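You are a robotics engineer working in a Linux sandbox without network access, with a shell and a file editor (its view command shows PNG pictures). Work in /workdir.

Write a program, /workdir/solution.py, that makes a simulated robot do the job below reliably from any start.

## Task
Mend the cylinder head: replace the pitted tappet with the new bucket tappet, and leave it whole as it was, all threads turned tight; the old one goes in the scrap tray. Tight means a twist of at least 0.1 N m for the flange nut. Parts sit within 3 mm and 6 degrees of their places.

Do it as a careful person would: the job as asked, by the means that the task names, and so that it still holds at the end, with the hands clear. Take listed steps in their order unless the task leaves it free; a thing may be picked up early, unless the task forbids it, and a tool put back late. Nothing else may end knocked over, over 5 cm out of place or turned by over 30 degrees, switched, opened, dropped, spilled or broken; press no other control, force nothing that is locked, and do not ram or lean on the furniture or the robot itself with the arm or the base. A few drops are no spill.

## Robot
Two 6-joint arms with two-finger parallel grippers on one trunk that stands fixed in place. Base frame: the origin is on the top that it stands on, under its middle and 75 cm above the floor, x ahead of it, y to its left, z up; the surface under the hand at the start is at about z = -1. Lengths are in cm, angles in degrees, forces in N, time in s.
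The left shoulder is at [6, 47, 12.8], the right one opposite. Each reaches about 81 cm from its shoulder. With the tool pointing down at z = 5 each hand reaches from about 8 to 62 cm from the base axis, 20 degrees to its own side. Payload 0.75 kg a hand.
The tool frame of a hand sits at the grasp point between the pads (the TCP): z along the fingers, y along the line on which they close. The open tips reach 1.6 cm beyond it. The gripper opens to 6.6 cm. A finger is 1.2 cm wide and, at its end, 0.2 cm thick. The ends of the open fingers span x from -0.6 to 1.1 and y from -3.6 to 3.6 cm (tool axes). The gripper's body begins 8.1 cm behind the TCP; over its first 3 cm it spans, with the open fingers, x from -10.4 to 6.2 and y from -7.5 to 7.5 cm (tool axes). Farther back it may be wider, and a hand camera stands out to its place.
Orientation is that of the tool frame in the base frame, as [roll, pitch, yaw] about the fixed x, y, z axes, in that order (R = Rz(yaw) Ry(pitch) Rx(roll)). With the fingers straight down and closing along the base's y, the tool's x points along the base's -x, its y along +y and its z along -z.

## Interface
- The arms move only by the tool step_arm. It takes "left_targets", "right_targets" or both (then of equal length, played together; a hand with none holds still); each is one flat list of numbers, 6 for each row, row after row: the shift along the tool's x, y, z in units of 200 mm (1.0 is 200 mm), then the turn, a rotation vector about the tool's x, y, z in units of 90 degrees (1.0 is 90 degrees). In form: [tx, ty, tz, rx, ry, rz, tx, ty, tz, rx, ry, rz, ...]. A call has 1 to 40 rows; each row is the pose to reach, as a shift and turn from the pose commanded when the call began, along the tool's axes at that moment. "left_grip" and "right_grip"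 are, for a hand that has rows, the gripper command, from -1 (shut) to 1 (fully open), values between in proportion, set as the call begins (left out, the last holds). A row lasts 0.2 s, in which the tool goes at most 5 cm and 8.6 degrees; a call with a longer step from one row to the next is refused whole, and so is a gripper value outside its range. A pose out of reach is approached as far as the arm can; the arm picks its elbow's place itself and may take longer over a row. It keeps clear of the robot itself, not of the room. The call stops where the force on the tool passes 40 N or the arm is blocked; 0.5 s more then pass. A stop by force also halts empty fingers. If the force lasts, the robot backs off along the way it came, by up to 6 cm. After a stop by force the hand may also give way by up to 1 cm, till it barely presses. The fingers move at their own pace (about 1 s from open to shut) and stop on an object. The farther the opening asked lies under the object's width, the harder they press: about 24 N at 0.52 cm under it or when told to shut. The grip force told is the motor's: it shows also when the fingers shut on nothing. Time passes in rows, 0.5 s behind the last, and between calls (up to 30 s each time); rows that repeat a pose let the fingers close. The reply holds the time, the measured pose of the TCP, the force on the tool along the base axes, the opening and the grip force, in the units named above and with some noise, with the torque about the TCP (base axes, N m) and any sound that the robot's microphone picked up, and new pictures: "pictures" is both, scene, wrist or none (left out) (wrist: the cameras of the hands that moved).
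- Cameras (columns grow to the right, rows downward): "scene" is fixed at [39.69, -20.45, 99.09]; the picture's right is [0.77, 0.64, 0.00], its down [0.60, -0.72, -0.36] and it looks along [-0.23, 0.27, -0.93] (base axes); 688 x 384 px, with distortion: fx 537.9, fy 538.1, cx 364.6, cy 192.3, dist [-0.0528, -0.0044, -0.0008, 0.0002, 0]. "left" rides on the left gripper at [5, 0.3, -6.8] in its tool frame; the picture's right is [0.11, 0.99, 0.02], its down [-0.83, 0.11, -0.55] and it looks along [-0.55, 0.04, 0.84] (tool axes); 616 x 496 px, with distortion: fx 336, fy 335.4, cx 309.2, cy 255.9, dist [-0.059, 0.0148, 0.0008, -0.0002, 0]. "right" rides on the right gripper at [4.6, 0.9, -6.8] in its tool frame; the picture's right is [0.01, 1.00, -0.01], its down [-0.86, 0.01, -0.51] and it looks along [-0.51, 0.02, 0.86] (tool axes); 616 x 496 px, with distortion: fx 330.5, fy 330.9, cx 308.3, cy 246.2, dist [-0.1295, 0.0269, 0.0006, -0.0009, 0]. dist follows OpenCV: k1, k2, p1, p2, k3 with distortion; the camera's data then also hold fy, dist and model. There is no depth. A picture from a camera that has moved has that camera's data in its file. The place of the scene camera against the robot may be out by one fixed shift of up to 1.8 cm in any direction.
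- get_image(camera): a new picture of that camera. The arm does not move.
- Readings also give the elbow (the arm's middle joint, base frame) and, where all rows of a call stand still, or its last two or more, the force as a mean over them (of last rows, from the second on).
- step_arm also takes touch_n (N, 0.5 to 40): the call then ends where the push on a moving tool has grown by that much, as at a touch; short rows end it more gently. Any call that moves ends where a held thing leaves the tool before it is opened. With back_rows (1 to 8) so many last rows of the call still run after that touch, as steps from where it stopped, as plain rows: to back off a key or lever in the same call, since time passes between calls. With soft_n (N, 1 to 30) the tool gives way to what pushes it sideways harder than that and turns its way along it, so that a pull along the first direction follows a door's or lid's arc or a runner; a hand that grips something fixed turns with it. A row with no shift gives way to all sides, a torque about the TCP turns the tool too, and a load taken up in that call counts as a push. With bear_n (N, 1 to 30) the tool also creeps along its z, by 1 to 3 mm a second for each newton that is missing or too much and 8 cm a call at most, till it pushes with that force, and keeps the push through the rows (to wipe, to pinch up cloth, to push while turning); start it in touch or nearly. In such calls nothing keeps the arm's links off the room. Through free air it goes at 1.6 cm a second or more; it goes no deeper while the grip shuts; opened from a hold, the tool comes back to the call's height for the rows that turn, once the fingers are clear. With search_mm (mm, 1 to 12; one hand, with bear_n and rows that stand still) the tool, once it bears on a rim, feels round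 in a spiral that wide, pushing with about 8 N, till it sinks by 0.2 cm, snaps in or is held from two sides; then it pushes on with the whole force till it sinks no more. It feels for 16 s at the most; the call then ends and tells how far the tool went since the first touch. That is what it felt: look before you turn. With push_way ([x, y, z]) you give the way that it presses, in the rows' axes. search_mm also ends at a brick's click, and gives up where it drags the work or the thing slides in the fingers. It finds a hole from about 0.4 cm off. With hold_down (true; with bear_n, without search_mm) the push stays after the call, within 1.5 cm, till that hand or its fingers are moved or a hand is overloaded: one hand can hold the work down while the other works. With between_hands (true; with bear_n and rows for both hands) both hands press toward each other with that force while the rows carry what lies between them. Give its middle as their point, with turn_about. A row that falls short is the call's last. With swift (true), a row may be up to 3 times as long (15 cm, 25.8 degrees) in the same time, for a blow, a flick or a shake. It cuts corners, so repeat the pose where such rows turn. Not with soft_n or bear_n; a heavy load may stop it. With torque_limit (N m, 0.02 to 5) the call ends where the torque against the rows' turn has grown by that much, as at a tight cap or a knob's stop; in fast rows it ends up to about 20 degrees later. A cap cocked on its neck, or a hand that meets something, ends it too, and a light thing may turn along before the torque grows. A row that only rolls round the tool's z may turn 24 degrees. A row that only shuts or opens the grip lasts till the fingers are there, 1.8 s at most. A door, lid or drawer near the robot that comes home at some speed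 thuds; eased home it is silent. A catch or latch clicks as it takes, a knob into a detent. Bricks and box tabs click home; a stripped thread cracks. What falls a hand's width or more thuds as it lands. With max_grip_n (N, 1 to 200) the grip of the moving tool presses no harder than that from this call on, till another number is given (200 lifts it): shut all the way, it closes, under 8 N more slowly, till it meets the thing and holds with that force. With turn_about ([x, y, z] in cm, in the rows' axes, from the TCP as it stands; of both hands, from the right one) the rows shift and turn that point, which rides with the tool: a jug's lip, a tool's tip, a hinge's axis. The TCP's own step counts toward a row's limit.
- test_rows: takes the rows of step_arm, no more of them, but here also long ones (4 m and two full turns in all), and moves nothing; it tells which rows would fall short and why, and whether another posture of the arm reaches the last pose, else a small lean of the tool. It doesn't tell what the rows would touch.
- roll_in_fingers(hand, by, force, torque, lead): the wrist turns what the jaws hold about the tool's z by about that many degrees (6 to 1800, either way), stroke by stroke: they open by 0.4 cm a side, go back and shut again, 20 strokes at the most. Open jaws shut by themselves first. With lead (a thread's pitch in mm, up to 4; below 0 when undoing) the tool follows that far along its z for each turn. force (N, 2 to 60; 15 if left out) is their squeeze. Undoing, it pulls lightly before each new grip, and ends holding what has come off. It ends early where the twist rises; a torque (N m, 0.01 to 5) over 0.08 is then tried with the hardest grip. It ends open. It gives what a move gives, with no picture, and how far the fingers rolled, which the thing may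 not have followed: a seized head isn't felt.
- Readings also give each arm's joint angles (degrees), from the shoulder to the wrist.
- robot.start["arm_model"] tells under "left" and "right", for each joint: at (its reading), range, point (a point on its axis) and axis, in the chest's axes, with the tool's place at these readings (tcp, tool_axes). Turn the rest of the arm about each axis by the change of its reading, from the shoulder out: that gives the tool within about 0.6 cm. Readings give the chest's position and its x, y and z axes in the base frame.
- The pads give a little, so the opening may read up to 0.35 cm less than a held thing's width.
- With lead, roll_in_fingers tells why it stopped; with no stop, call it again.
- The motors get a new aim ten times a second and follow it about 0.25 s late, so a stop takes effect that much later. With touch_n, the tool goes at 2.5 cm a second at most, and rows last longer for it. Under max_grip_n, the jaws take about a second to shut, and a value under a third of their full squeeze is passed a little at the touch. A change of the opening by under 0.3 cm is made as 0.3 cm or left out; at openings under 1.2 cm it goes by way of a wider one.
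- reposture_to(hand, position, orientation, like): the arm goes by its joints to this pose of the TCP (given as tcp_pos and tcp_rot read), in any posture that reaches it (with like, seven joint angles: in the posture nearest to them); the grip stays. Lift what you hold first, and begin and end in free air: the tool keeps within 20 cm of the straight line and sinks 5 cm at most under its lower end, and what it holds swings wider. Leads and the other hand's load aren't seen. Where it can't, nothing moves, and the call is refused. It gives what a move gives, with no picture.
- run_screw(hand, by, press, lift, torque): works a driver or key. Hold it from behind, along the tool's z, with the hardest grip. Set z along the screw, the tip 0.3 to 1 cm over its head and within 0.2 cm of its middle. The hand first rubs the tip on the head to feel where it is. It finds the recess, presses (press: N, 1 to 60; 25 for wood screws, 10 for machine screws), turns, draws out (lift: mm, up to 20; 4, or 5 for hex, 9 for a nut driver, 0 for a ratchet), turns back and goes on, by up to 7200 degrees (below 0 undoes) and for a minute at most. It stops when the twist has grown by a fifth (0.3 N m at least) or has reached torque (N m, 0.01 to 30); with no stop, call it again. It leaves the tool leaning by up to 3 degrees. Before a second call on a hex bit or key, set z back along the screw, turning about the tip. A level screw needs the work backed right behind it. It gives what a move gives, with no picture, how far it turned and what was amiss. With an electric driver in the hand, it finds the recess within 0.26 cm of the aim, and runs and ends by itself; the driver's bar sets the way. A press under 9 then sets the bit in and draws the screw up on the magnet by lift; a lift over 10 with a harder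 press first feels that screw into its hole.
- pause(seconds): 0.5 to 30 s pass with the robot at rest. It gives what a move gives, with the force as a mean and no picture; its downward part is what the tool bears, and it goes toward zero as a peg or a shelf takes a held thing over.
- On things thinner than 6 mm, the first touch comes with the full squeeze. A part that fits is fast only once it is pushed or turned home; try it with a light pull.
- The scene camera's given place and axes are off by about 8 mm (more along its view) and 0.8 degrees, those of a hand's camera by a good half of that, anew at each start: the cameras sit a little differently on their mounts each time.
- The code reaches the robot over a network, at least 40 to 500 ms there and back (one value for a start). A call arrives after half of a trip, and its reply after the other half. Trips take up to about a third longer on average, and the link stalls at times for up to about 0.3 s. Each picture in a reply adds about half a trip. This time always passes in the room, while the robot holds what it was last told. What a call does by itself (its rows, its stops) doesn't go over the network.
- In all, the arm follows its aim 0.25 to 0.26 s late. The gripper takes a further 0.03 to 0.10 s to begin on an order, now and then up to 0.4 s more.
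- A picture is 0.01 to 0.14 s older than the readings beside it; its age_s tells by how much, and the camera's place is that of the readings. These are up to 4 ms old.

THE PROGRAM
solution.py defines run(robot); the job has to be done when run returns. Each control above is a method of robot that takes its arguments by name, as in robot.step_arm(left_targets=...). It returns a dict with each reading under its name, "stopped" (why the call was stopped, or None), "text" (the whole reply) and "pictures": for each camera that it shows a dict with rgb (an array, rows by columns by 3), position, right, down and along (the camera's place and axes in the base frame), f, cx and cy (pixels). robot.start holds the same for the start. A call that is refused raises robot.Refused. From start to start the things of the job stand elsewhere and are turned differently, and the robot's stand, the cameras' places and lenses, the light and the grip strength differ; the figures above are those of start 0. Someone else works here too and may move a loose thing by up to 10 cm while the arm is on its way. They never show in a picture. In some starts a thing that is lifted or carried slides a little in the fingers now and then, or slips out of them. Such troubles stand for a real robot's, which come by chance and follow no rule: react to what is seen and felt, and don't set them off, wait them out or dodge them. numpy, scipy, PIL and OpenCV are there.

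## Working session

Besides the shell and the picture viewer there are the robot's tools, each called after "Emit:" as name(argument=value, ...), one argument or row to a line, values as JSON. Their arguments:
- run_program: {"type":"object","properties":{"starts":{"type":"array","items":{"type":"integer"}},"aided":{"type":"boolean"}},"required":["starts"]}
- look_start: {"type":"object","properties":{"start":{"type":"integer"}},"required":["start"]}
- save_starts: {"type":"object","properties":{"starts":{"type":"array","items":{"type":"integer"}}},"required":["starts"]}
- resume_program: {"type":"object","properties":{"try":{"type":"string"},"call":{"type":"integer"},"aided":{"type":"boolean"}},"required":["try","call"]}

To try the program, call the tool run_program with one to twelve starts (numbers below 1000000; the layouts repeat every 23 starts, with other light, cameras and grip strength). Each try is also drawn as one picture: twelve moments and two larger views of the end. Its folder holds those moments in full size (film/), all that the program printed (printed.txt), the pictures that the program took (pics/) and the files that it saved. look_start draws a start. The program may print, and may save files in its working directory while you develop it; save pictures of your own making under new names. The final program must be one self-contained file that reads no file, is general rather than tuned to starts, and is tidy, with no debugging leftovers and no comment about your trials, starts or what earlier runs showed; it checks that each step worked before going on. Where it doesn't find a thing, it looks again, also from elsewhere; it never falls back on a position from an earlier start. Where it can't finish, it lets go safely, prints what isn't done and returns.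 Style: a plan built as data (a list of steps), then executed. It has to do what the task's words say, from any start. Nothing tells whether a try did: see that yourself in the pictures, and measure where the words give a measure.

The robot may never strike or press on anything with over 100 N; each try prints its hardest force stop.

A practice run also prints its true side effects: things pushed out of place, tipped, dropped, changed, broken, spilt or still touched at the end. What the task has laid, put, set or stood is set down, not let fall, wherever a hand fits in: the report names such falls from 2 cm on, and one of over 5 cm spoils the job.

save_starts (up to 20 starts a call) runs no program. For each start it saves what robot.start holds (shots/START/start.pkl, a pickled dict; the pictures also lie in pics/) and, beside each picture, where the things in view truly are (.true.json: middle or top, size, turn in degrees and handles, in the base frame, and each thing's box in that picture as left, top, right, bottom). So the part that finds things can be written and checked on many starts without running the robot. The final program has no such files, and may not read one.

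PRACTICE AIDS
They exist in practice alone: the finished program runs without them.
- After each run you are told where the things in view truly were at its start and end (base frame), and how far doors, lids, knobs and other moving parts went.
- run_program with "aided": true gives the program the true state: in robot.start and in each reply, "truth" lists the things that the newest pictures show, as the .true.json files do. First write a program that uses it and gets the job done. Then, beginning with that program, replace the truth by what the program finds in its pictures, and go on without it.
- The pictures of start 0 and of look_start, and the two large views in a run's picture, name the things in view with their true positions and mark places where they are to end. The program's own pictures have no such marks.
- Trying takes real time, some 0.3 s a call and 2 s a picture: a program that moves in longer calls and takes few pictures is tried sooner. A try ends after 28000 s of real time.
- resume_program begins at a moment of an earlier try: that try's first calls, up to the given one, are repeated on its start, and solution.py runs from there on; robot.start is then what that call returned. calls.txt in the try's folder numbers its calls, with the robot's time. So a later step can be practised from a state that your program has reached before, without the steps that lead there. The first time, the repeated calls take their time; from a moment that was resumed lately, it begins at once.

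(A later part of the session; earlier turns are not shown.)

View /workdir/view/scenes0.png

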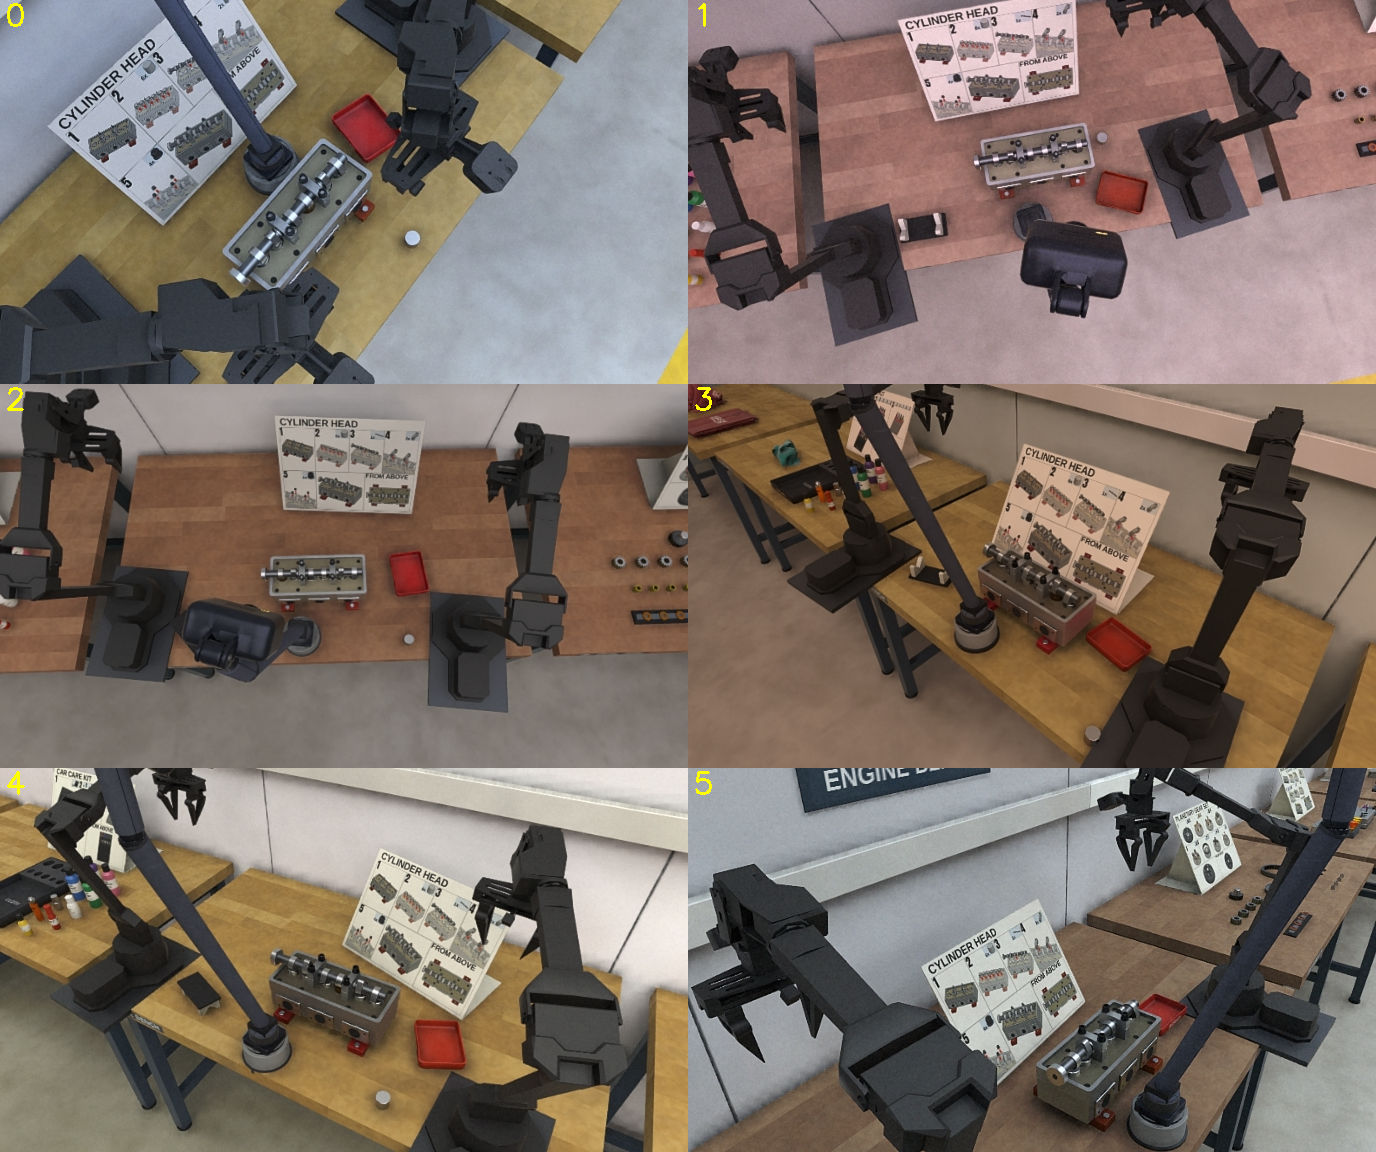

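View /workdir/view/scenes1.png

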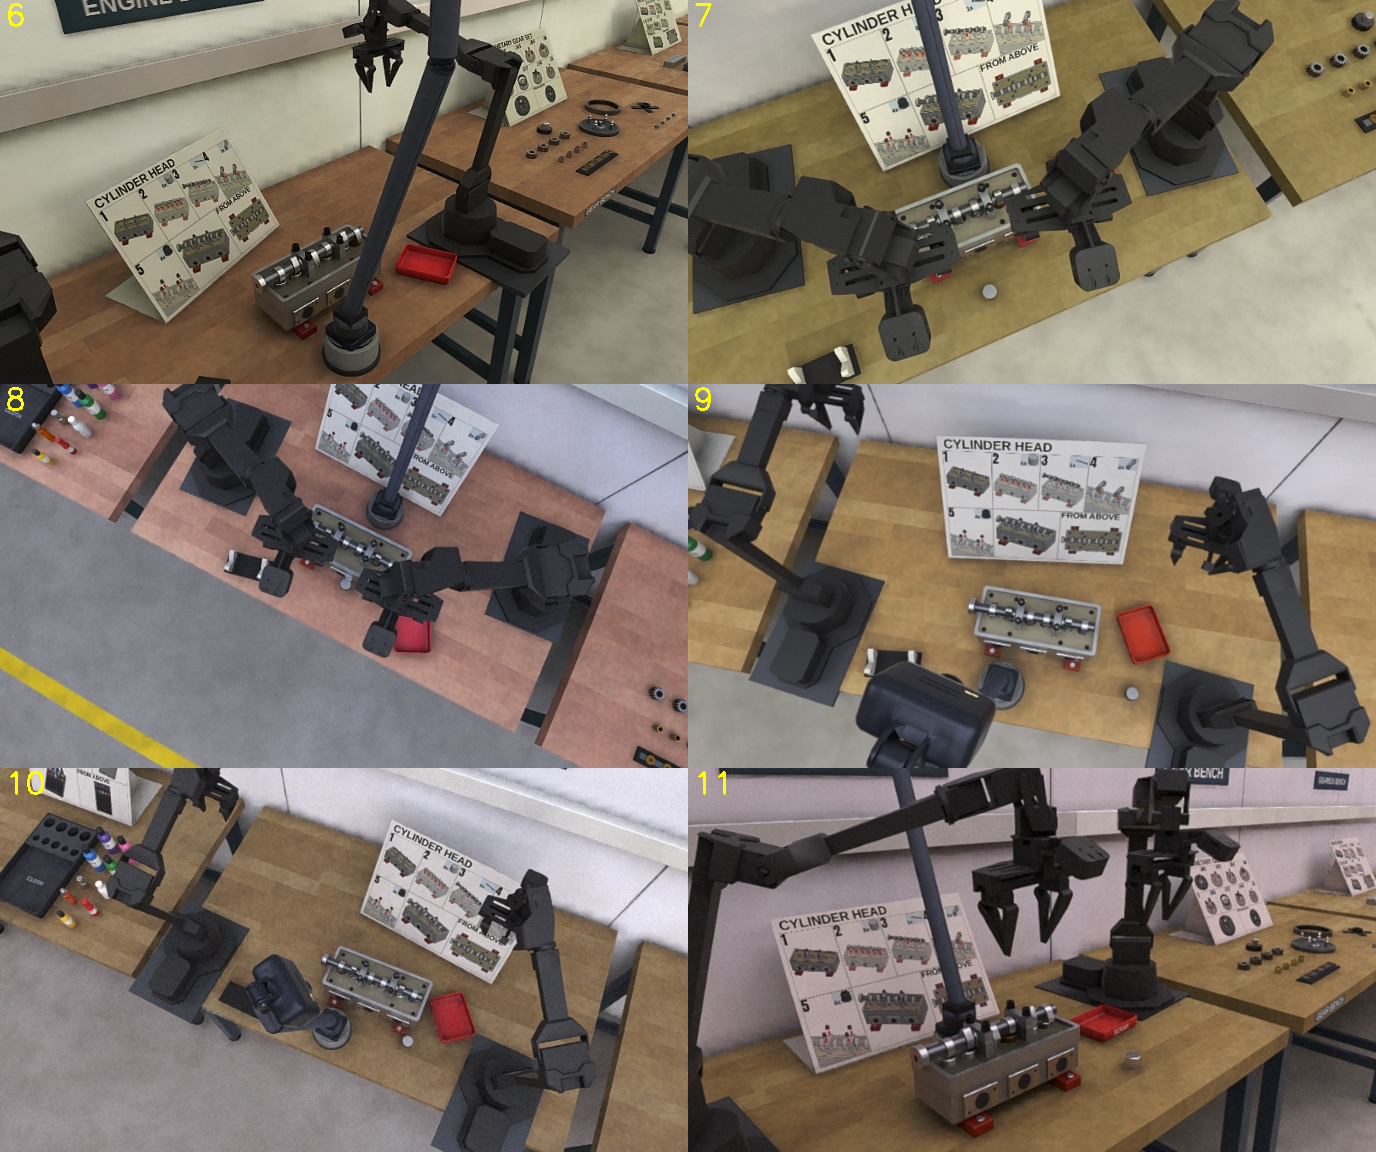

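View /workdir/view/scenes2.png

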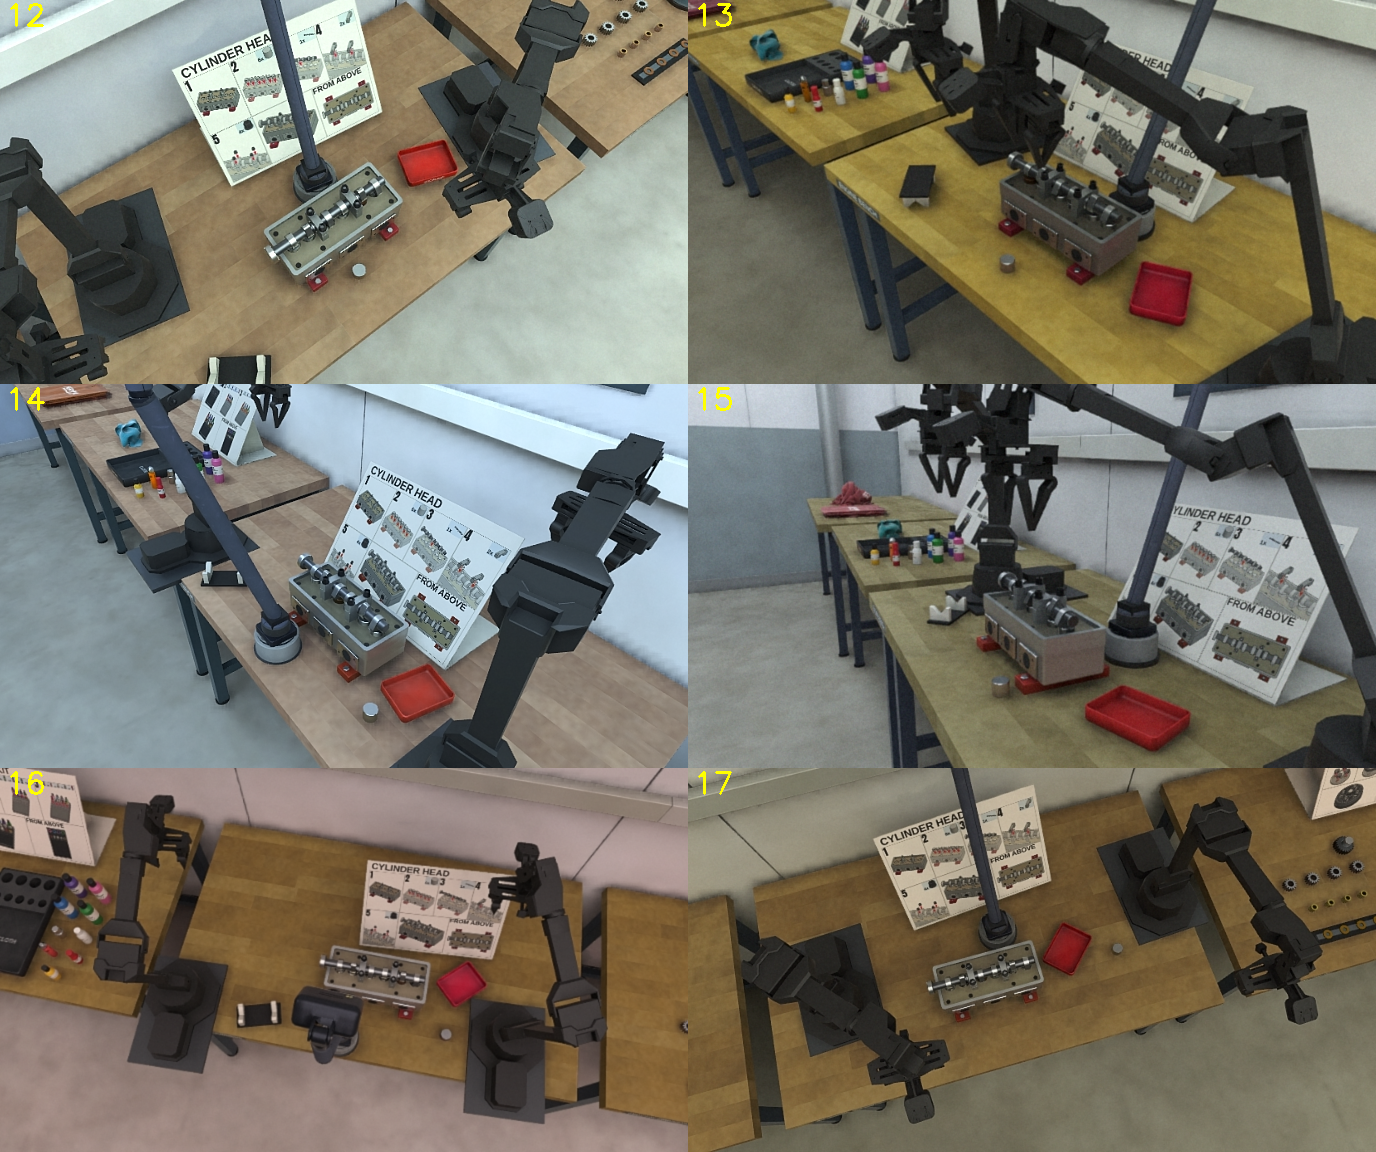

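View /workdir/view/scenes3.png

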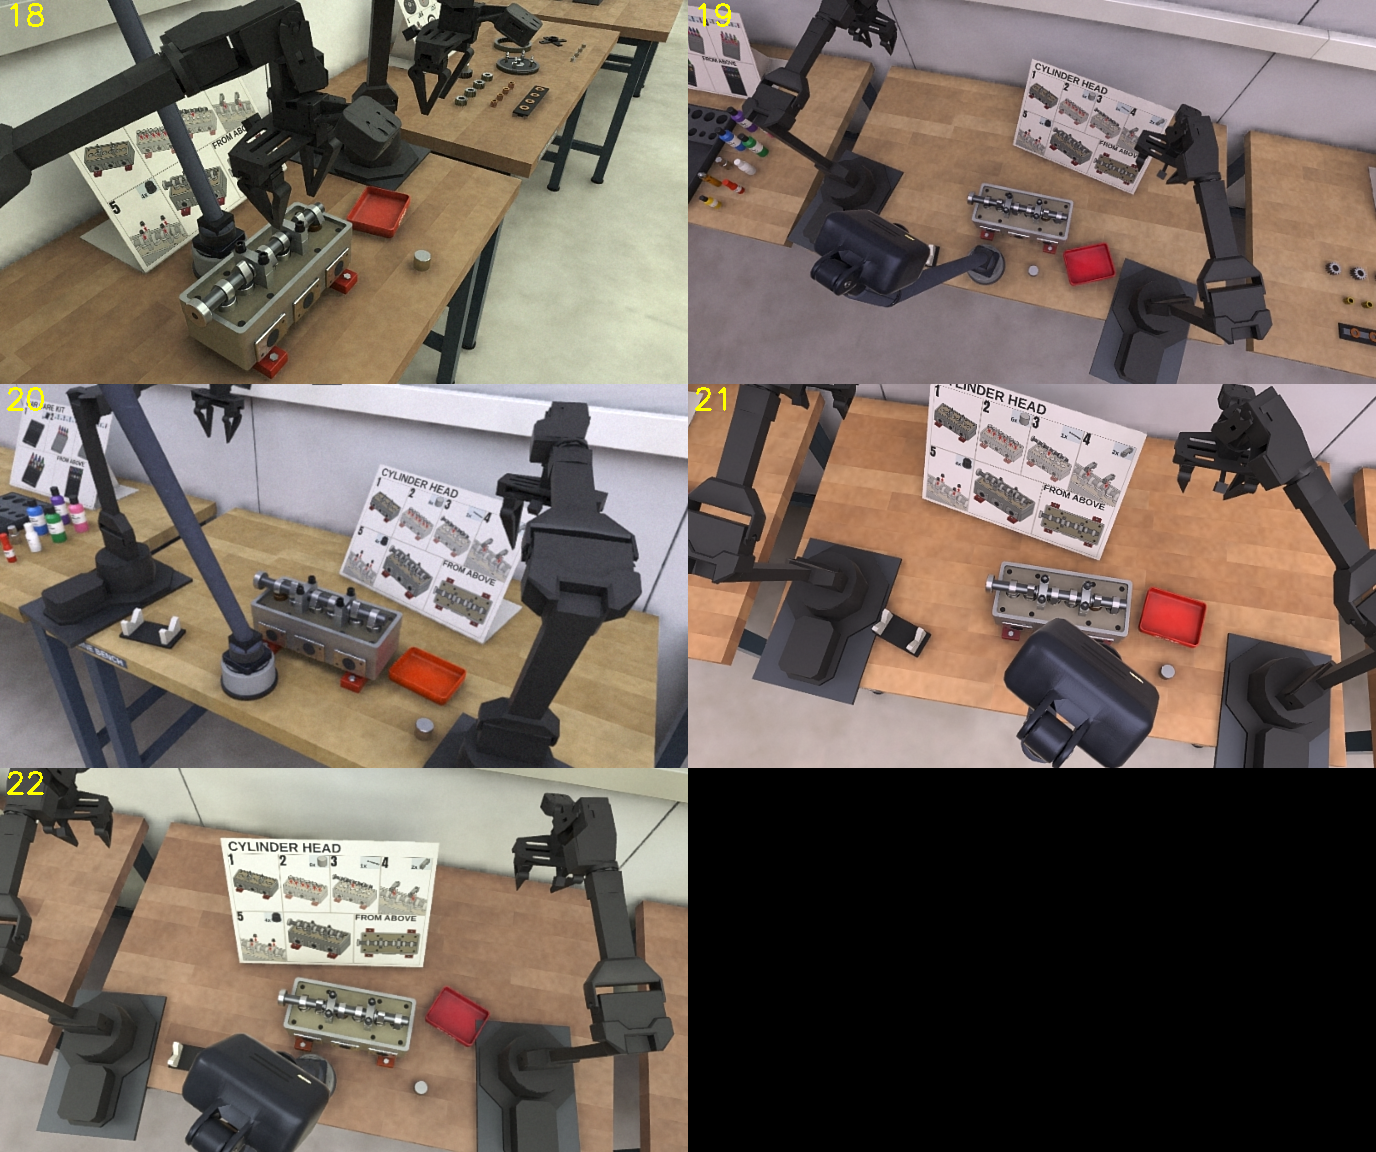

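```bash
cd /workdir && cat > solution.py <<'E'
import numpy as np, pickle, os, time
from scipy.spatial.transform import Rotation as Rot
LOG=[]
def pose(r,h): return np.array(r[h+'_tcp_pos']), Rot.from_euler('xyz',r[h+'_tcp_rot'],degrees=True).as_matrix()
def down(yaw=0,tilt=0):
    return Rot.from_euler('z',yaw,degrees=True).as_matrix()@np.diag([-1.,1,-1])@Rot.from_euler('y',tilt,degrees=True).as_matrix()
def run(robot):
    print(os.getcwd(), [a for a in dir(robot) if not a.startswith('_')])
    st={'r':robot.start}
    def go(h,p,R,pics='none',step=3.0,**kw):
        p0,R0=pose(st['r'],h)
        d=R0.T@(np.array(p)-p0); w=Rot.from_matrix(R0.T@R).as_rotvec(degrees=True)
        n=int(max(1,np.ceil(max(np.linalg.norm(d)/step,np.linalg.norm(w)/7))))
        rows=[np.r_[d/20,w/90]*(i+1)/n for i in range(n)]
        rows+= [rows[-1]]*2
        t=time.time()
        r=robot.step_arm(**{h+'_targets':[float(x) for x in np.ravel(rows)]},pictures=pics,**kw)
        st['r']=r; LOG.append(r)
        print(h,p,'->',r[h+'_tcp_pos'],r[h+'_tcp_rot'],r[h+'_contact_force'],r[h+'_torque'],r[h+'_joint angles'],r['stopped'],r['clock'],round(time.time()-t,2))
        return r
    go('left',[28,30,28],down())
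    r=go('right',[13,-7,28],down(0,25),'both')
    print(r['text']); print(r.keys())
    go('right',[13,-7,24],down(0,0),'wrist')
    go('right',[13,-7,19],down(0,0),'wrist')
    go('right',[13,-9,16.5],down(0,0),'both')
    go('right',[13,-9,17],down(45,0),'wrist')
    go('right',[13,-9,17],down(90,0),'both')
    go('right',[13,-9,24],down(90,0),'wrist')
    go('right',[13,-5,26],down(90,20),'wrist',right_grip=-1)
    go('right',[13,-5,26],down(90,20),'wrist',right_grip=0)
    pickle.dump(LOG,open('log.pkl','wb'))
E
```

```text
(no output)
```

Emit:
run_program(
  starts=[0],
  aided=true,
)

```text
start 0: the program ran to its end; ended at 20 s after 10 calls; force stops 0; side effects: none; picture: runs/004_start0/film.png
truly, at the start (base frame, cm): bucket tappet middle [13.3, -15.1, 7.9], turned 93.0 degrees; bucket tappet middle [13.1, -11.4, 7.9], turned 93.0 degrees; bucket tappet middle [29.9, 6.3, 0.3], turned 49.0 degrees; bucket tappet middle [12.5, 1.7, 7.9], turned 93.0 degrees; bucket tappet middle [12.4, 5.4, 7.9], turned 93.0 degrees; camshaft middle [12.9, -6.4, 10.8], turned 93.0 degrees; cam bearing cap middle [13.0, -9.1, 11.5], turned 93.0 degrees; cam bearing cap middle [12.6, -0.6, 11.5], turned 93.0 degrees; flange nut middle [15.1, -9.0, 13.2], turned -100.0 degrees; flange nut middle [10.9, -9.1, 13.1], turned -119.0 degrees; flange nut middle [14.7, -0.5, 13.0], turned 93.0 degrees; flange nut middle [10.5, -0.7, 13.0], turned 93.0 degrees; pitted tappet middle [12.7, -3.0, 7.9], turned 93.0 degrees; scrap tray top [8.6, 18.5, -0.6], turned 167.0 degrees; camshaft rest middle [24.3, -37.2, 1.1], turned 73.0 degrees; red scrap tray middle [8.6, 18.5, 0.3], turned -13.0 degrees
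truly, at the end (base frame, cm): bucket tappet middle [13.3, -15.1, 7.9], turned 93.0 degrees; bucket tappet middle [13.1, -11.4, 7.9], turned 93.0 degrees; bucket tappet middle [29.9, 6.3, 0.3], turned 49.0 degrees; bucket tappet middle [12.4, 5.4, 7.9], turned 93.0 degrees; camshaft middle [12.9, -6.4, 10.8], turned 93.0 degrees; cam bearing cap middle [13.0, -9.1, 11.5], turned 93.0 degrees; cam bearing cap middle [12.6, -0.6, 11.5], turned 93.0 degrees; flange nut middle [15.1, -9.0, 13.2], turned -100.0 degrees; flange nut middle [10.9, -9.1, 13.1], turned -119.0 degrees; flange nut middle [14.7, -0.5, 13.0], turned 93.0 degrees; flange nut middle [10.5, -0.7, 13.0], turned 93.0 degrees; pitted tappet middle [12.7, -3.0, 7.9], turned 93.0 degrees; scrap tray top [8.6, 18.5, -0.6], turned 167.0 degrees; red scrap tray middle [8.6, 18.5, 0.3], turned -13.0 degrees; cylinder head leaflet middle [-17.7, -2.9, 11.4], turned 92.0 degrees; camshaft rest middle [24.3, -37.2, 1.1], turned 73.0 degrees
9.9]
left_contact_force: [9.5, -8.5, 7.6]
left_mean force: [9.03, -8.32, 7.66]
left_torque: [0.23, 0.17, 0.07]
left_opening: 6.6
left_grasp_force: 0.0
left_joint angles: [37.9, -13.9, 0.0, 95.4, 0.2, 99.1, 38.0]
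left_elbow: [4.9, 47.89, 43.38]
right_tcp_pos: [12.91, -7.29, 28.2]
right_tcp_rot: [179.9, -24.4, -180.0]
right_contact_force: [-6.6, -17.5, -10.1]
right_mean force: [-6.16, -15.99, -10.67]
right_torque: [0.34, -0.2, -0.18]
right_opening: 6.6
right_grasp_force: 0.0
right_joint angles: [69.1, 14.1, 0.0, 64.5, 24.1, 108.9, 75.4]
right_elbow: [10.7, -34.79, 40.51]
right joints allow a turn about the tool's z of: [100.0, -250.0]
chest position: [-0.02, -0.01, 12.78]
chest axes: [[1.0, 0.0, 0.0], [0.0, 1.0, 0.0], [0.0, 0.0, 1.0]]
dict_keys(['stopped', 'text', 'clock', 'left_tcp_pos', 'left_tcp_rot', 'left_contact_force', 'left_mean force', 'left_torque', 'left_opening', 'left_grasp_force', 'left_joint angles', 'left_elbow', 'right_tcp_pos', 'right_tcp_rot', 'right_contact_force', 'right_mean force', 'right_torque', 'right_opening', 'right_grasp_force', 'right_joint angles', 'right_elbow', "right joints allow a turn about the tool's z of", 'chest position', 'chest axes', 'truth', 'pictures'])
right [13, -7, 24] -> [12.98, -6.36, 22.72] [-178.3, -0.6, -179.8] [3.6, 19.4, 7.3] [-0.36, 0.14, 0.05] [80.1, 11.7, 0.0, 75.1, 0.4, 95.1, 79.8] None 7.2 3.04
right [13, -7, 19] -> [13.06, -6.74, 18.92] [179.9, 0.1, 179.7] [3.5, 17.3, 4.9] [-0.38, 0.11, 0.05] [80.1, 9.7, 0.0, 85.0, -0.1, 85.2, 80.3] None 8.8 1.41
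right [13, -9, 16.5] -> [12.81, -9.03, 16.65] [179.7, 0.2, -179.9] [2.5, 16.5, 3.6] [-0.41, 0.14, -0.08] [79.9, 5.8, 0.0, 94.6, -0.1, 79.3, 79.7] None 10.4 1.62
right [13, -9, 17] -> [13.07, -9.43, 16.85] [-179.8, -0.5, -135.1] [-0.6, 3.1, -5.7] [0.09, 0.06, -0.04] [79.3, 5.6, 0.0, 94.4, 0.1, 80.5, 34.3] None 13.1 1.84
right [13, -9, 17] -> [13.2, -9.1, 17.29] [-179.9, 0.3, -90.3] [0.0, -2.8, -7.6] [0.19, -0.04, -0.04] [79.3, 5.6, 0.0, 93.6, -0.1, 80.5, -10.4] None 15.7 2.02
right [13, -9, 24] -> [13.03, -8.89, 23.74] [-180.0, -0.1, -89.9] [1.2, -1.2, -8.2] [0.38, -0.01, -0.04] [79.6, 5.6, 0.0, 81.3, -0.1, 93.3, -10.6] None 17.5 1.44
right [13, -5, 26] -> [12.92, -5.65, 27.01] [-179.8, -16.7, -89.8] [-2.4, -21.8, -12.7] [0.3, 0.02, 0.05] [81.7, 27.4, 0.0, 44.2, -3.2, 124.8, -10.0] None 18.9 1.24
right [13, -5, 26] -> [12.94, -5.57, 26.95] [-179.6, -17.1, -89.9] [-1.3, -16.0, -7.8] [0.1, 0.07, 0.07] [81.8, 28.1, 0.0, 43.2, -3.5, 125.6, -10.0] None 19.9 1.01
```

```bash
cd /workdir; ls -R runs/004_start0 | head -80; head -20 runs/004_start0/printed.txt; cat runs/004_start0/calls.txt | cut -c1-300
```

```text
runs/004_start0:
calls.txt
film
film.png
log.pkl
pics
printed.txt
solution.py

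runs/004_start0/film:
00_0s.png
01_0s.png
02_5s.png
03_5s.png
04_5s.png
05_10s.png
06_10s.png
07_16s.png
08_16s.png
09_16s.png
10_20s.png
11_20s.png

runs/004_start0/pics:
000_left.json
000_left.png
000_right.json
000_right.png
000_scene.json
000_scene.png
002_right.json
002_right.png
002_scene.json
002_scene.png
003_right.json
003_right.png
004_right.json
004_right.png
005_right.json
005_right.png
005_scene.json
005_scene.png
006_right.json
006_right.png
007_right.json
007_right.png
007_scene.json
007_scene.png
008_right.json
008_right.png
009_right.json
009_right.png
010_right.json
010_right.png
/workdir/runs/004_start0 ['Refused', 'start']
left [28, 30, 28] -> [28.08, 29.75, 27.87] [179.8, -0.5, -179.9] [7.7, -7.6, 8.2] [0.25, 0.16, 0.08] [37.9, -13.9, 0.0, 95.4, 0.2, 99.1, 38.0] None 2.6 1.57
right [13, -7, 28] -> [12.91, -7.29, 28.2] [179.9, -24.4, -180.0] [-6.6, -17.5, -10.1] [0.34, -0.2, -0.18] [69.1, 14.1, 0.0, 64.5, 24.1, 108.9, 75.4] None 5.1 2.16
clock: 5.1
left_tcp_pos: [28.08, 29.76, 27.87]
left_tcp_rot: [179.8, -0.5, -179.9]
left_contact_force: [9.5, -8.5, 7.6]
left_mean force: [9.03, -8.32, 7.66]
left_torque: [0.23, 0.17, 0.07]
left_opening: 6.6
left_grasp_force: 0.0
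left_joint angles: [37.9, -13.9, 0.0, 95.4, 0.2, 99.1, 38.0]
left_elbow: [4.9, 47.89, 43.38]
right_tcp_pos: [12.91, -7.29, 28.2]
right_tcp_rot: [179.9, -24.4, -180.0]
right_contact_force: [-6.6, -17.5, -10.1]
right_mean force: [-6.16, -15.99, -10.67]
right_torque: [0.34, -0.2, -0.18]
right_opening: 6.6
right_grasp_force: 0.0
1 2.6 s step_arm
2 5.1 s step_arm
3 7.2 s step_arm
4 8.8 s step_arm
5 10.4 s step_arm
6 13.1 s step_arm
7 15.7 s step_arm
8 17.5 s step_arm
9 18.9 s step_arm
10 19.9 s step_arm
```

View /workdir/runs/004_start0/film.png

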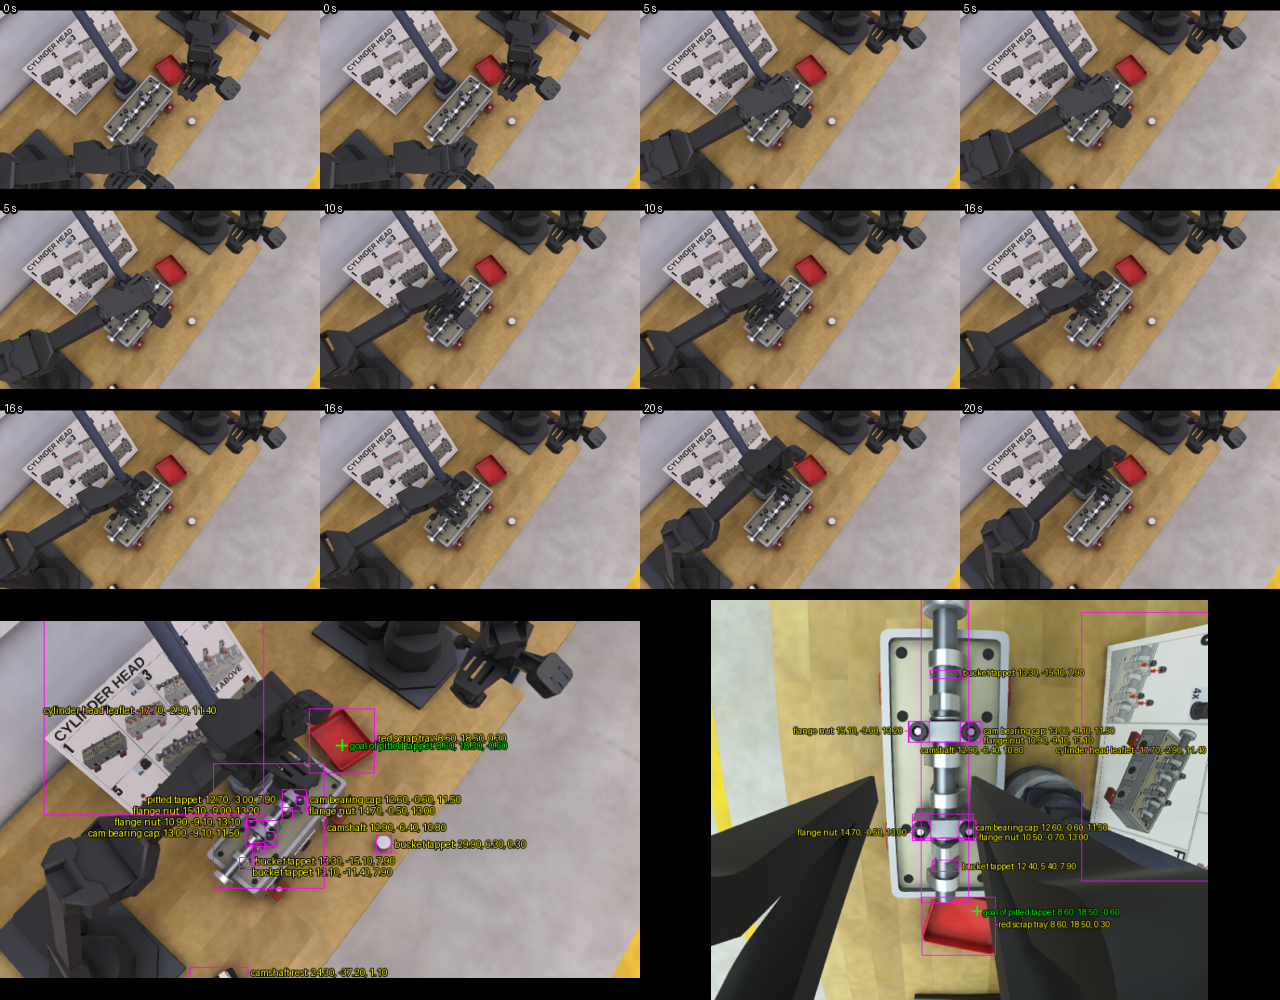

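```bash
cd /workdir && cat > dev/mont.py <<'E'
import sys, cv2, numpy as np, os
def mont(ims,out,cols=2,scale=1.0,labels=None):
    ims=[cv2.imread(i) if isinstance(i,str) else i for i in ims]
    ims=[cv2.resize(i,None,fx=scale,fy=scale,interpolation=cv2.INTER_AREA if scale<1 else cv2.INTER_CUBIC) for i in ims]
    H=max(i.shape[0] for i in ims); W=max(i.shape[1] for i in ims)
    rows=(len(ims)+cols-1)//cols
    g=np.zeros((rows*H,cols*W,3),np.uint8)
    for k,i in enumerate(ims):
        if labels: cv2.putText(i,str(labels[k]),(4,16),0,0.5,(0,0,0),3); cv2.putText(i,str(labels[k]),(4,16),0,0.5,(0,255,255),1)
        g[k//cols*H:k//cols*H+i.shape[0],k%cols*W:k%cols*W+i.shape[1]]=i
    cv2.imwrite(out,g)
if __name__=='__main__':
    mont(sys.argv[4:],sys.argv[1],int(sys.argv[2]),float(sys.argv[3]),[os.path.basename(a)[:-4] for a in sys.argv[4:]])
E
python3 dev/mont.py view/a.png 2 1 runs/004_start0/pics/00{2,3,4,5}_right.png; python3 dev/mont.py view/b.png 2 1 runs/004_start0/pics/00{6,7,8,9}_right.png
```

```text
(no output)
```

View /workdir/view/a.png

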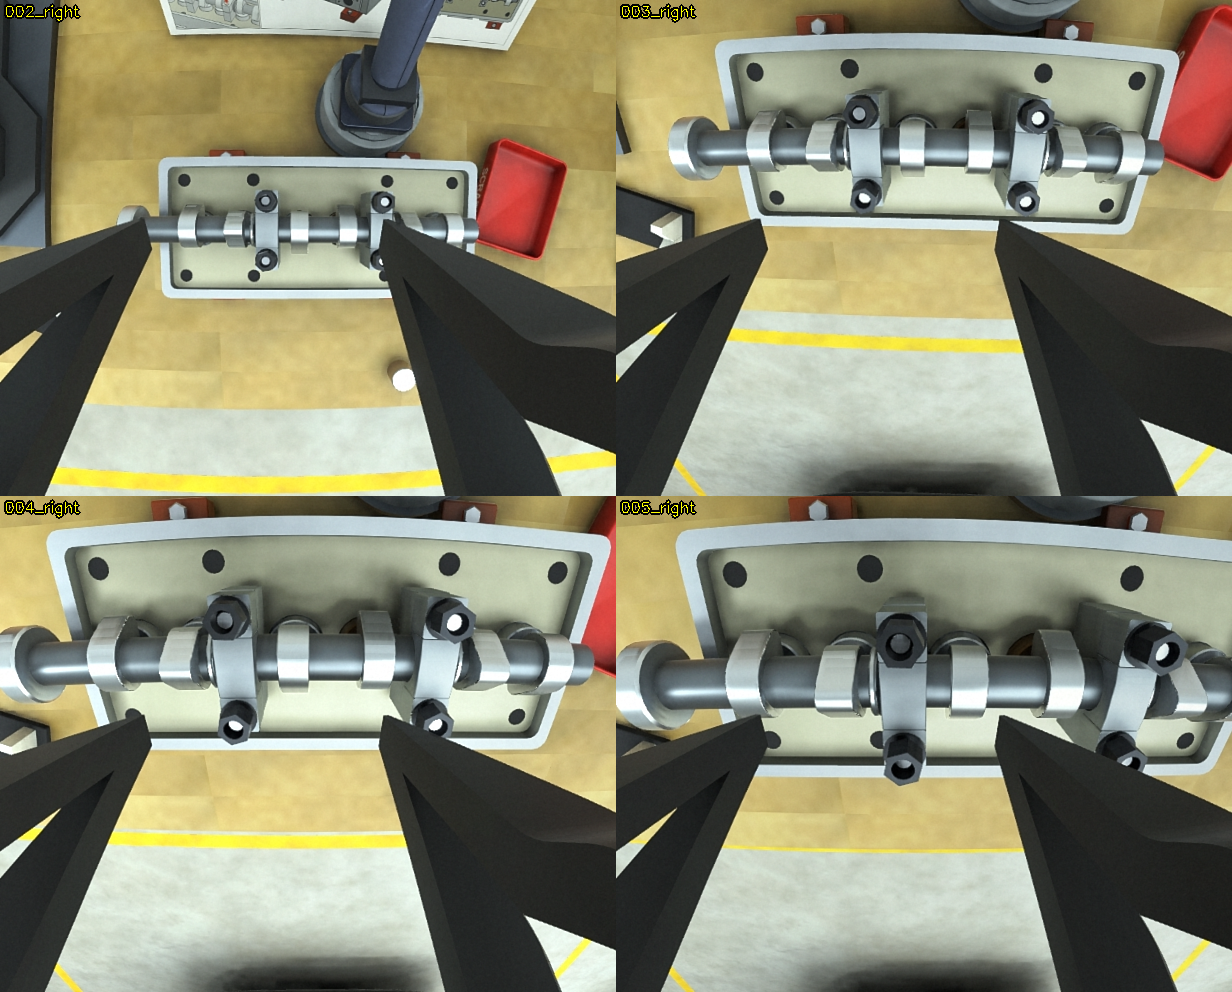

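View /workdir/view/b.png

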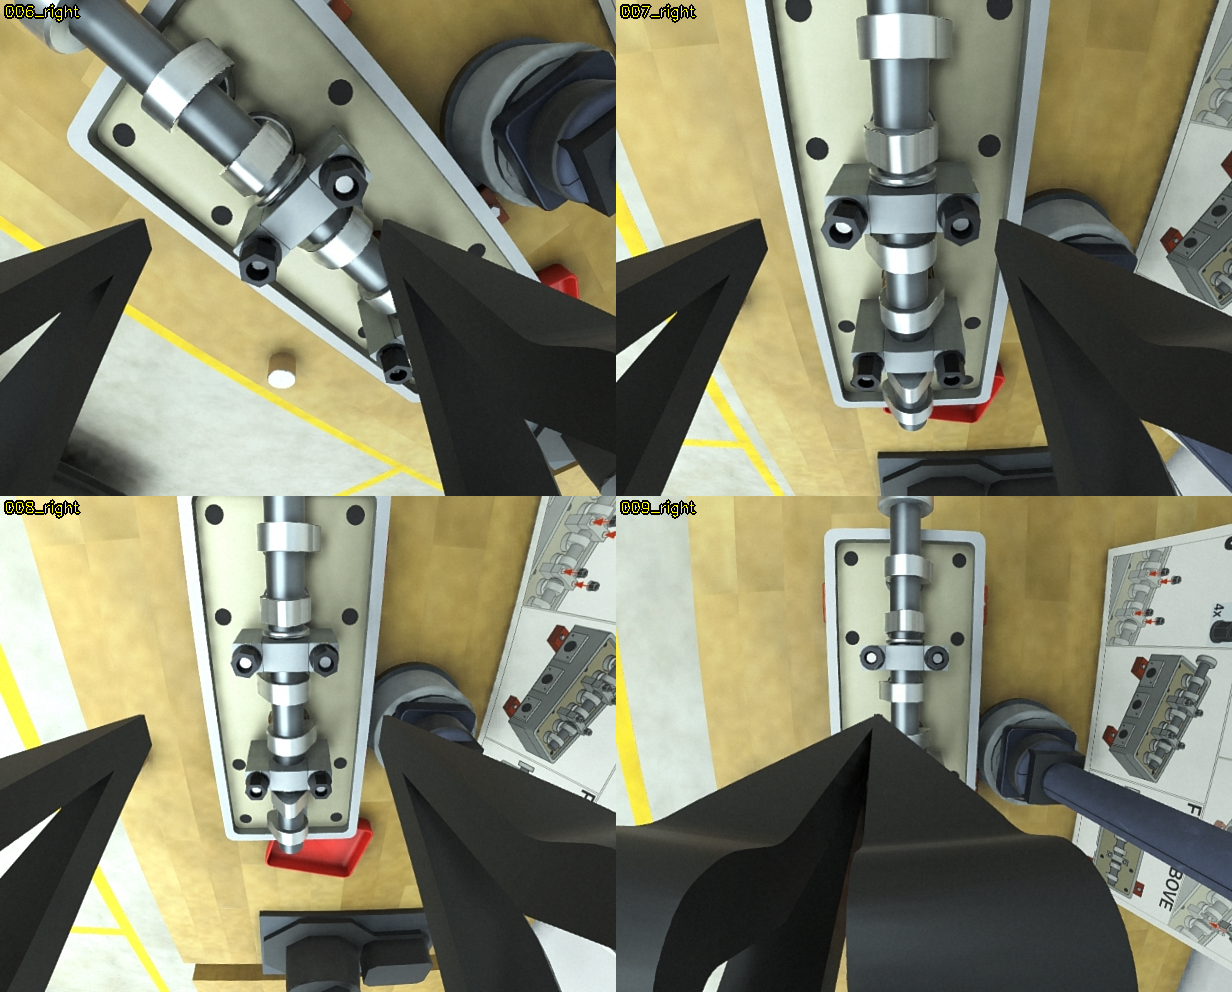

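```bash
cd /workdir
cat > dev/ba0.py <<'E'
import pickle, numpy as np, cv2
from scipy.spatial.transform import Rotation as Rot
from scipy.optimize import least_squares
np.set_printoptions(precision=3,suppress=True,linewidth=150)
L=pickle.load(open('runs/004_start0/log.pkl','rb'))
def K(p): return np.array([[p['f'],0,p['cx']],[0,p['fy'],p['cy']],[0,0,1]])
def proj(p,R,c,X):
    q=(X-c)@R
    return cv2.projectPoints(q.reshape(-1,1,3),np.zeros(3),np.zeros(3),K(p),np.array(p['dist']))[0][:,0]
def blobs(rgb):
    g=cv2.cvtColor(rgb,cv2.COLOR_RGB2GRAY).astype(np.float32)
    bg=cv2.morphologyEx(cv2.GaussianBlur(g,(0,0),1),cv2.MORPH_CLOSE,cv2.getStructuringElement(cv2.MORPH_ELLIPSE,(35,35)))
    m=(g<0.62*bg).astype(np.uint8)
    out=[]
    for c in cv2.findContours(m,cv2.RETR_LIST,cv2.CHAIN_APPROX_NONE)[0]:
        if len(c)<16: continue
        (x,y),(a,b),t=cv2.fitEllipse(c)
        A=cv2.contourArea(c)
        if abs(A/(np.pi*a*b/4+1e-9)-1)>0.06 or a<0.4*b: continue
        mm=np.zeros_like(m); cv2.drawContours(mm,[c],0,1,-1)
        d=cv2.dilate(mm,np.ones((5,5))); ring=cv2.dilate(mm,np.ones((7,7)))-d
        hi=np.median(g[ring>0]); lo=np.median(g[mm>0])
        w=np.clip(((hi-g)/(hi-lo+1e-6)-.2)/.6,0,1)*d
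        ys,xs=np.nonzero(w); ww=w[ys,xs]
        out.append([xs@ww/ww.sum(),ys@ww/ww.sum(),np.sqrt(ww.sum()/np.pi)])
    return np.array(out)
Rh=Rot.from_euler('z',92.6,degrees=True).as_matrix(); ch=np.array([12.8,-4.85,7.5])
D=np.array([[x,y,0] for x in(-10.3,-5.1,5.1,10.3) for y in(-3.7,3.7)])
views=[]
for r in L[1:]:
    p=r['pictures']['right']; B=blobs(p['rgb'])
    R=Rh.T@np.c_[p['right'],p['down'],p['along']]; c=Rh.T@(p['position']-ch)
    uv=proj(p,R,c,D)
    best=None
    for i in range(8):
        for b in B:
            s=b[:2]-uv[i]
            if np.linalg.norm(s)>50: continue
            d=np.linalg.norm((uv+s)[:,None]-B[None,:,:2],axis=2)
            sc=np.maximum(0,1-d.min(1)/22).sum()
            if best is None or sc>best[0]: best=(sc,d,s)
    d=best[1]; idx=np.nonzero(d.min(1)<22)[0]
    views.append((p,R,c,idx,B[d.argmin(1)[idx]]))
    print(len(B),idx,best[2],d.min(1)[idx])
def unpack(x):
    a,b,w=10.3,x[0],x[1]
    return np.array([[xx,y,0] for xx in(-a,-b,b,a) for y in(-w,w)])
def res(x):
    D=unpack(x); o=[]
    for k,(p,R,c,idx,b) in enumerate(views):
        v=x[2+6*k:8+6*k]
        o.append((proj(p,Rot.from_rotvec(v[:3]).as_matrix()@R,c+v[3:],D[idx])-b[:,:2]).ravel())
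    return np.concatenate(o)
s=least_squares(res,np.r_[5.1,3.7,np.zeros(6*len(views))],loss='soft_l1',f_scale=.3)
print(s.x[:2],np.std(s.fun),np.abs(s.fun).max())
for k,(p,R,c,idx,b) in enumerate(views):
    v=s.x[2+6*k:8+6*k]; dR=Rot.from_rotvec(v[:3]).as_matrix()
    tcp=Rh.T@(np.array(L[k+1]['right_tcp_pos'])-ch)
    print(np.degrees(Rh@v[:3]),Rh@v[3:],'tcp err',Rh@(dR@(tcp-c)+c+v[3:]-tcp),'tool',np.degrees(Rot.from_euler('xyz',L[k+1]['right_tcp_rot'],degrees=True).as_matrix().T@Rh@v[:3]),len(idx))
p,R,c,idx,b=views[0]; print(b[:,2]*((D[idx]-c)@R)[:,2]/p['f'])
E
python3 dev/ba0.py
```

```text
10 [0 1 2 3 5] [-5.798 -5.363] [15.739  9.928  9.04   0.    17.285]
10 [2 4 5 6] [17.246 12.972] [17.985  0.    16.947 10.29 ]
7 [5 6 7] [44.854  2.029] [15.395 21.346  0.   ]
6 [1 2] [-26.303 -14.513] [ 0.    19.965]
5 [0 2 6] [-11.127   9.687] [21.123  0.    21.679]
10 [3 4 5] [ 0.466 24.109] [19.397 11.757  0.   ]
16 [2 3 4 5 6 7] [-11.778  18.939] [17.321 21.606  0.     9.972  4.537  9.107]
16 [0 1 2 3] [-9.373 -2.18 ] [12.323 17.417  0.    13.504]
14 [0 1 2 3 4] [2.981 3.157] [18.837 11.014 13.19   0.    17.451]
[5.062 3.635] 2.5322203950055724 14.562418105853226
[ 1.74  -0.919  2.419] [-0.361 -0.723 -3.697] tcp err [-0.201 -0.415 -3.696] tool [-0.585 -0.914 -2.923] 5
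[-2.192  0.052  1.664] [ 0.371  0.041 -2.749] tcp err [ 0.398 -0.085 -2.711] tool [ 2.209  0.011 -1.642] 4
[-0.94   0.892  1.994] [ 0.844 -0.204 -2.738] tcp err [ 0.768 -0.155 -2.795] tool [ 0.941  0.89  -1.994] 3
[ 4.554 -5.593 -2.466] [-0.637  0.386  1.612] tcp err [-0.028  0.695  2.036] tool [-4.536 -5.614  2.453] 2
[3.174 3.121 6.592] [ 1.369 -1.178 -2.714] tcp err [ 0.656 -0.396 -2.741] tool [-4.394 -0.052 -6.63 ] 3
[-2.054  2.024  2.426] [ 0.822  0.844 -2.088] tcp err [ 0.389  0.63  -2.276] tool [-2.026  2.06  -2.419] 3
[-0.199  1.498  2.204] [ 0.601  0.412 -3.367] tcp err [ 0.247  0.416 -3.401] tool [-1.494  0.196 -2.207] 6
[0.451 1.898 2.4  ] [ 0.671 -0.416 -3.699] tcp err [ 0.307 -0.324 -3.702] tool [-1.127 -0.467 -2.842] 4
[ 3.317 14.263 -0.532] [ 6.101 -1.782 -4.26 ] tcp err [ 4.184 -1.33  -4.089] tool [-13.784  -3.368  -3.66 ] 5
[0.527 0.542 0.356 0.545 0.537]
```

```bash
cd /workdir && python3 - <<'E'
exec(open('dev/ba0.py').read().split('views=[]')[0])
for r in L[1:4]:
    p=r['pictures']['right']; B=blobs(p['rgb'])
    R=Rh.T@np.c_[p['right'],p['down'],p['along']]; c=Rh.T@(p['position']-ch)
    n=cv2.undistortPoints(B[:,None,:2].copy(),K(p),np.array(p['dist']))[:,0]
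    d=np.c_[n,np.ones(len(n))]@R.T
    t=-c[2]/d[:,2]
    print(np.c_[B,c+d*t[:,None],B[:,2]*t/p['f']])
E
```

```text
[[253.522 275.375   6.099  -5.957  -4.195   0.      0.538]
 [185.82  275.063   6.009 -12.046  -3.945   0.      0.527]
 [265.308 260.437   4.048  -4.84   -2.903   0.      0.355]
 [384.337 201.442   4.129   5.792   1.871   0.      0.358]
 [265.036 200.219   4.091  -4.6     2.343   0.      0.352]
 [265.891 200.779  10.66   -4.528   2.292   0.      0.917]
 [451.681 182.579   5.957  11.999   3.393   0.      0.515]
 [386.633 180.802   6.233   6.039   3.66    0.      0.537]
 [183.641 179.718   6.353 -11.631   4.449   0.      0.54 ]
 [252.72  179.324   6.374  -5.579   4.18    0.      0.544]]
[[490.101 205.313   7.212  12.638  -5.029   0.      0.511]
 [409.325 201.287   5.383   6.447  -4.69    0.      0.381]
 [247.935 197.557   5.257  -5.127  -4.202   0.      0.373]
 [160.164 197.335   7.2   -11.651  -3.969   0.      0.512]
 [421.528 117.726   6.197   6.626   1.119   0.      0.384]
 [242.697 113.246   6.131  -4.851   1.583   0.      0.382]
 [520.683  80.51    8.902  12.883   3.595  -0.      0.515]
 [426.967  72.829   9.427   6.682   3.832   0.      0.546]
 [138.336  71.598   8.976 -11.235   4.525   0.      0.523]
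 [233.172  68.189   9.384  -5.16    4.292   0.      0.546]]
[[234.995 229.106   5.537  -5.377  -4.94    0.      0.342]
 [516.435 220.373   7.943  12.792  -5.023   0.      0.491]
 [452.361 125.374   9.146   7.317   0.978   0.      0.481]
 [557.271  76.36   10.441  12.991   3.704   0.      0.504]
 [ 97.628  72.277  11.124 -11.374   4.557   0.      0.525]
 [448.933  67.706  11.26    6.713   3.923   0.      0.54 ]
 [212.948  65.051  11.598  -5.255   4.346   0.      0.55 ]]
```

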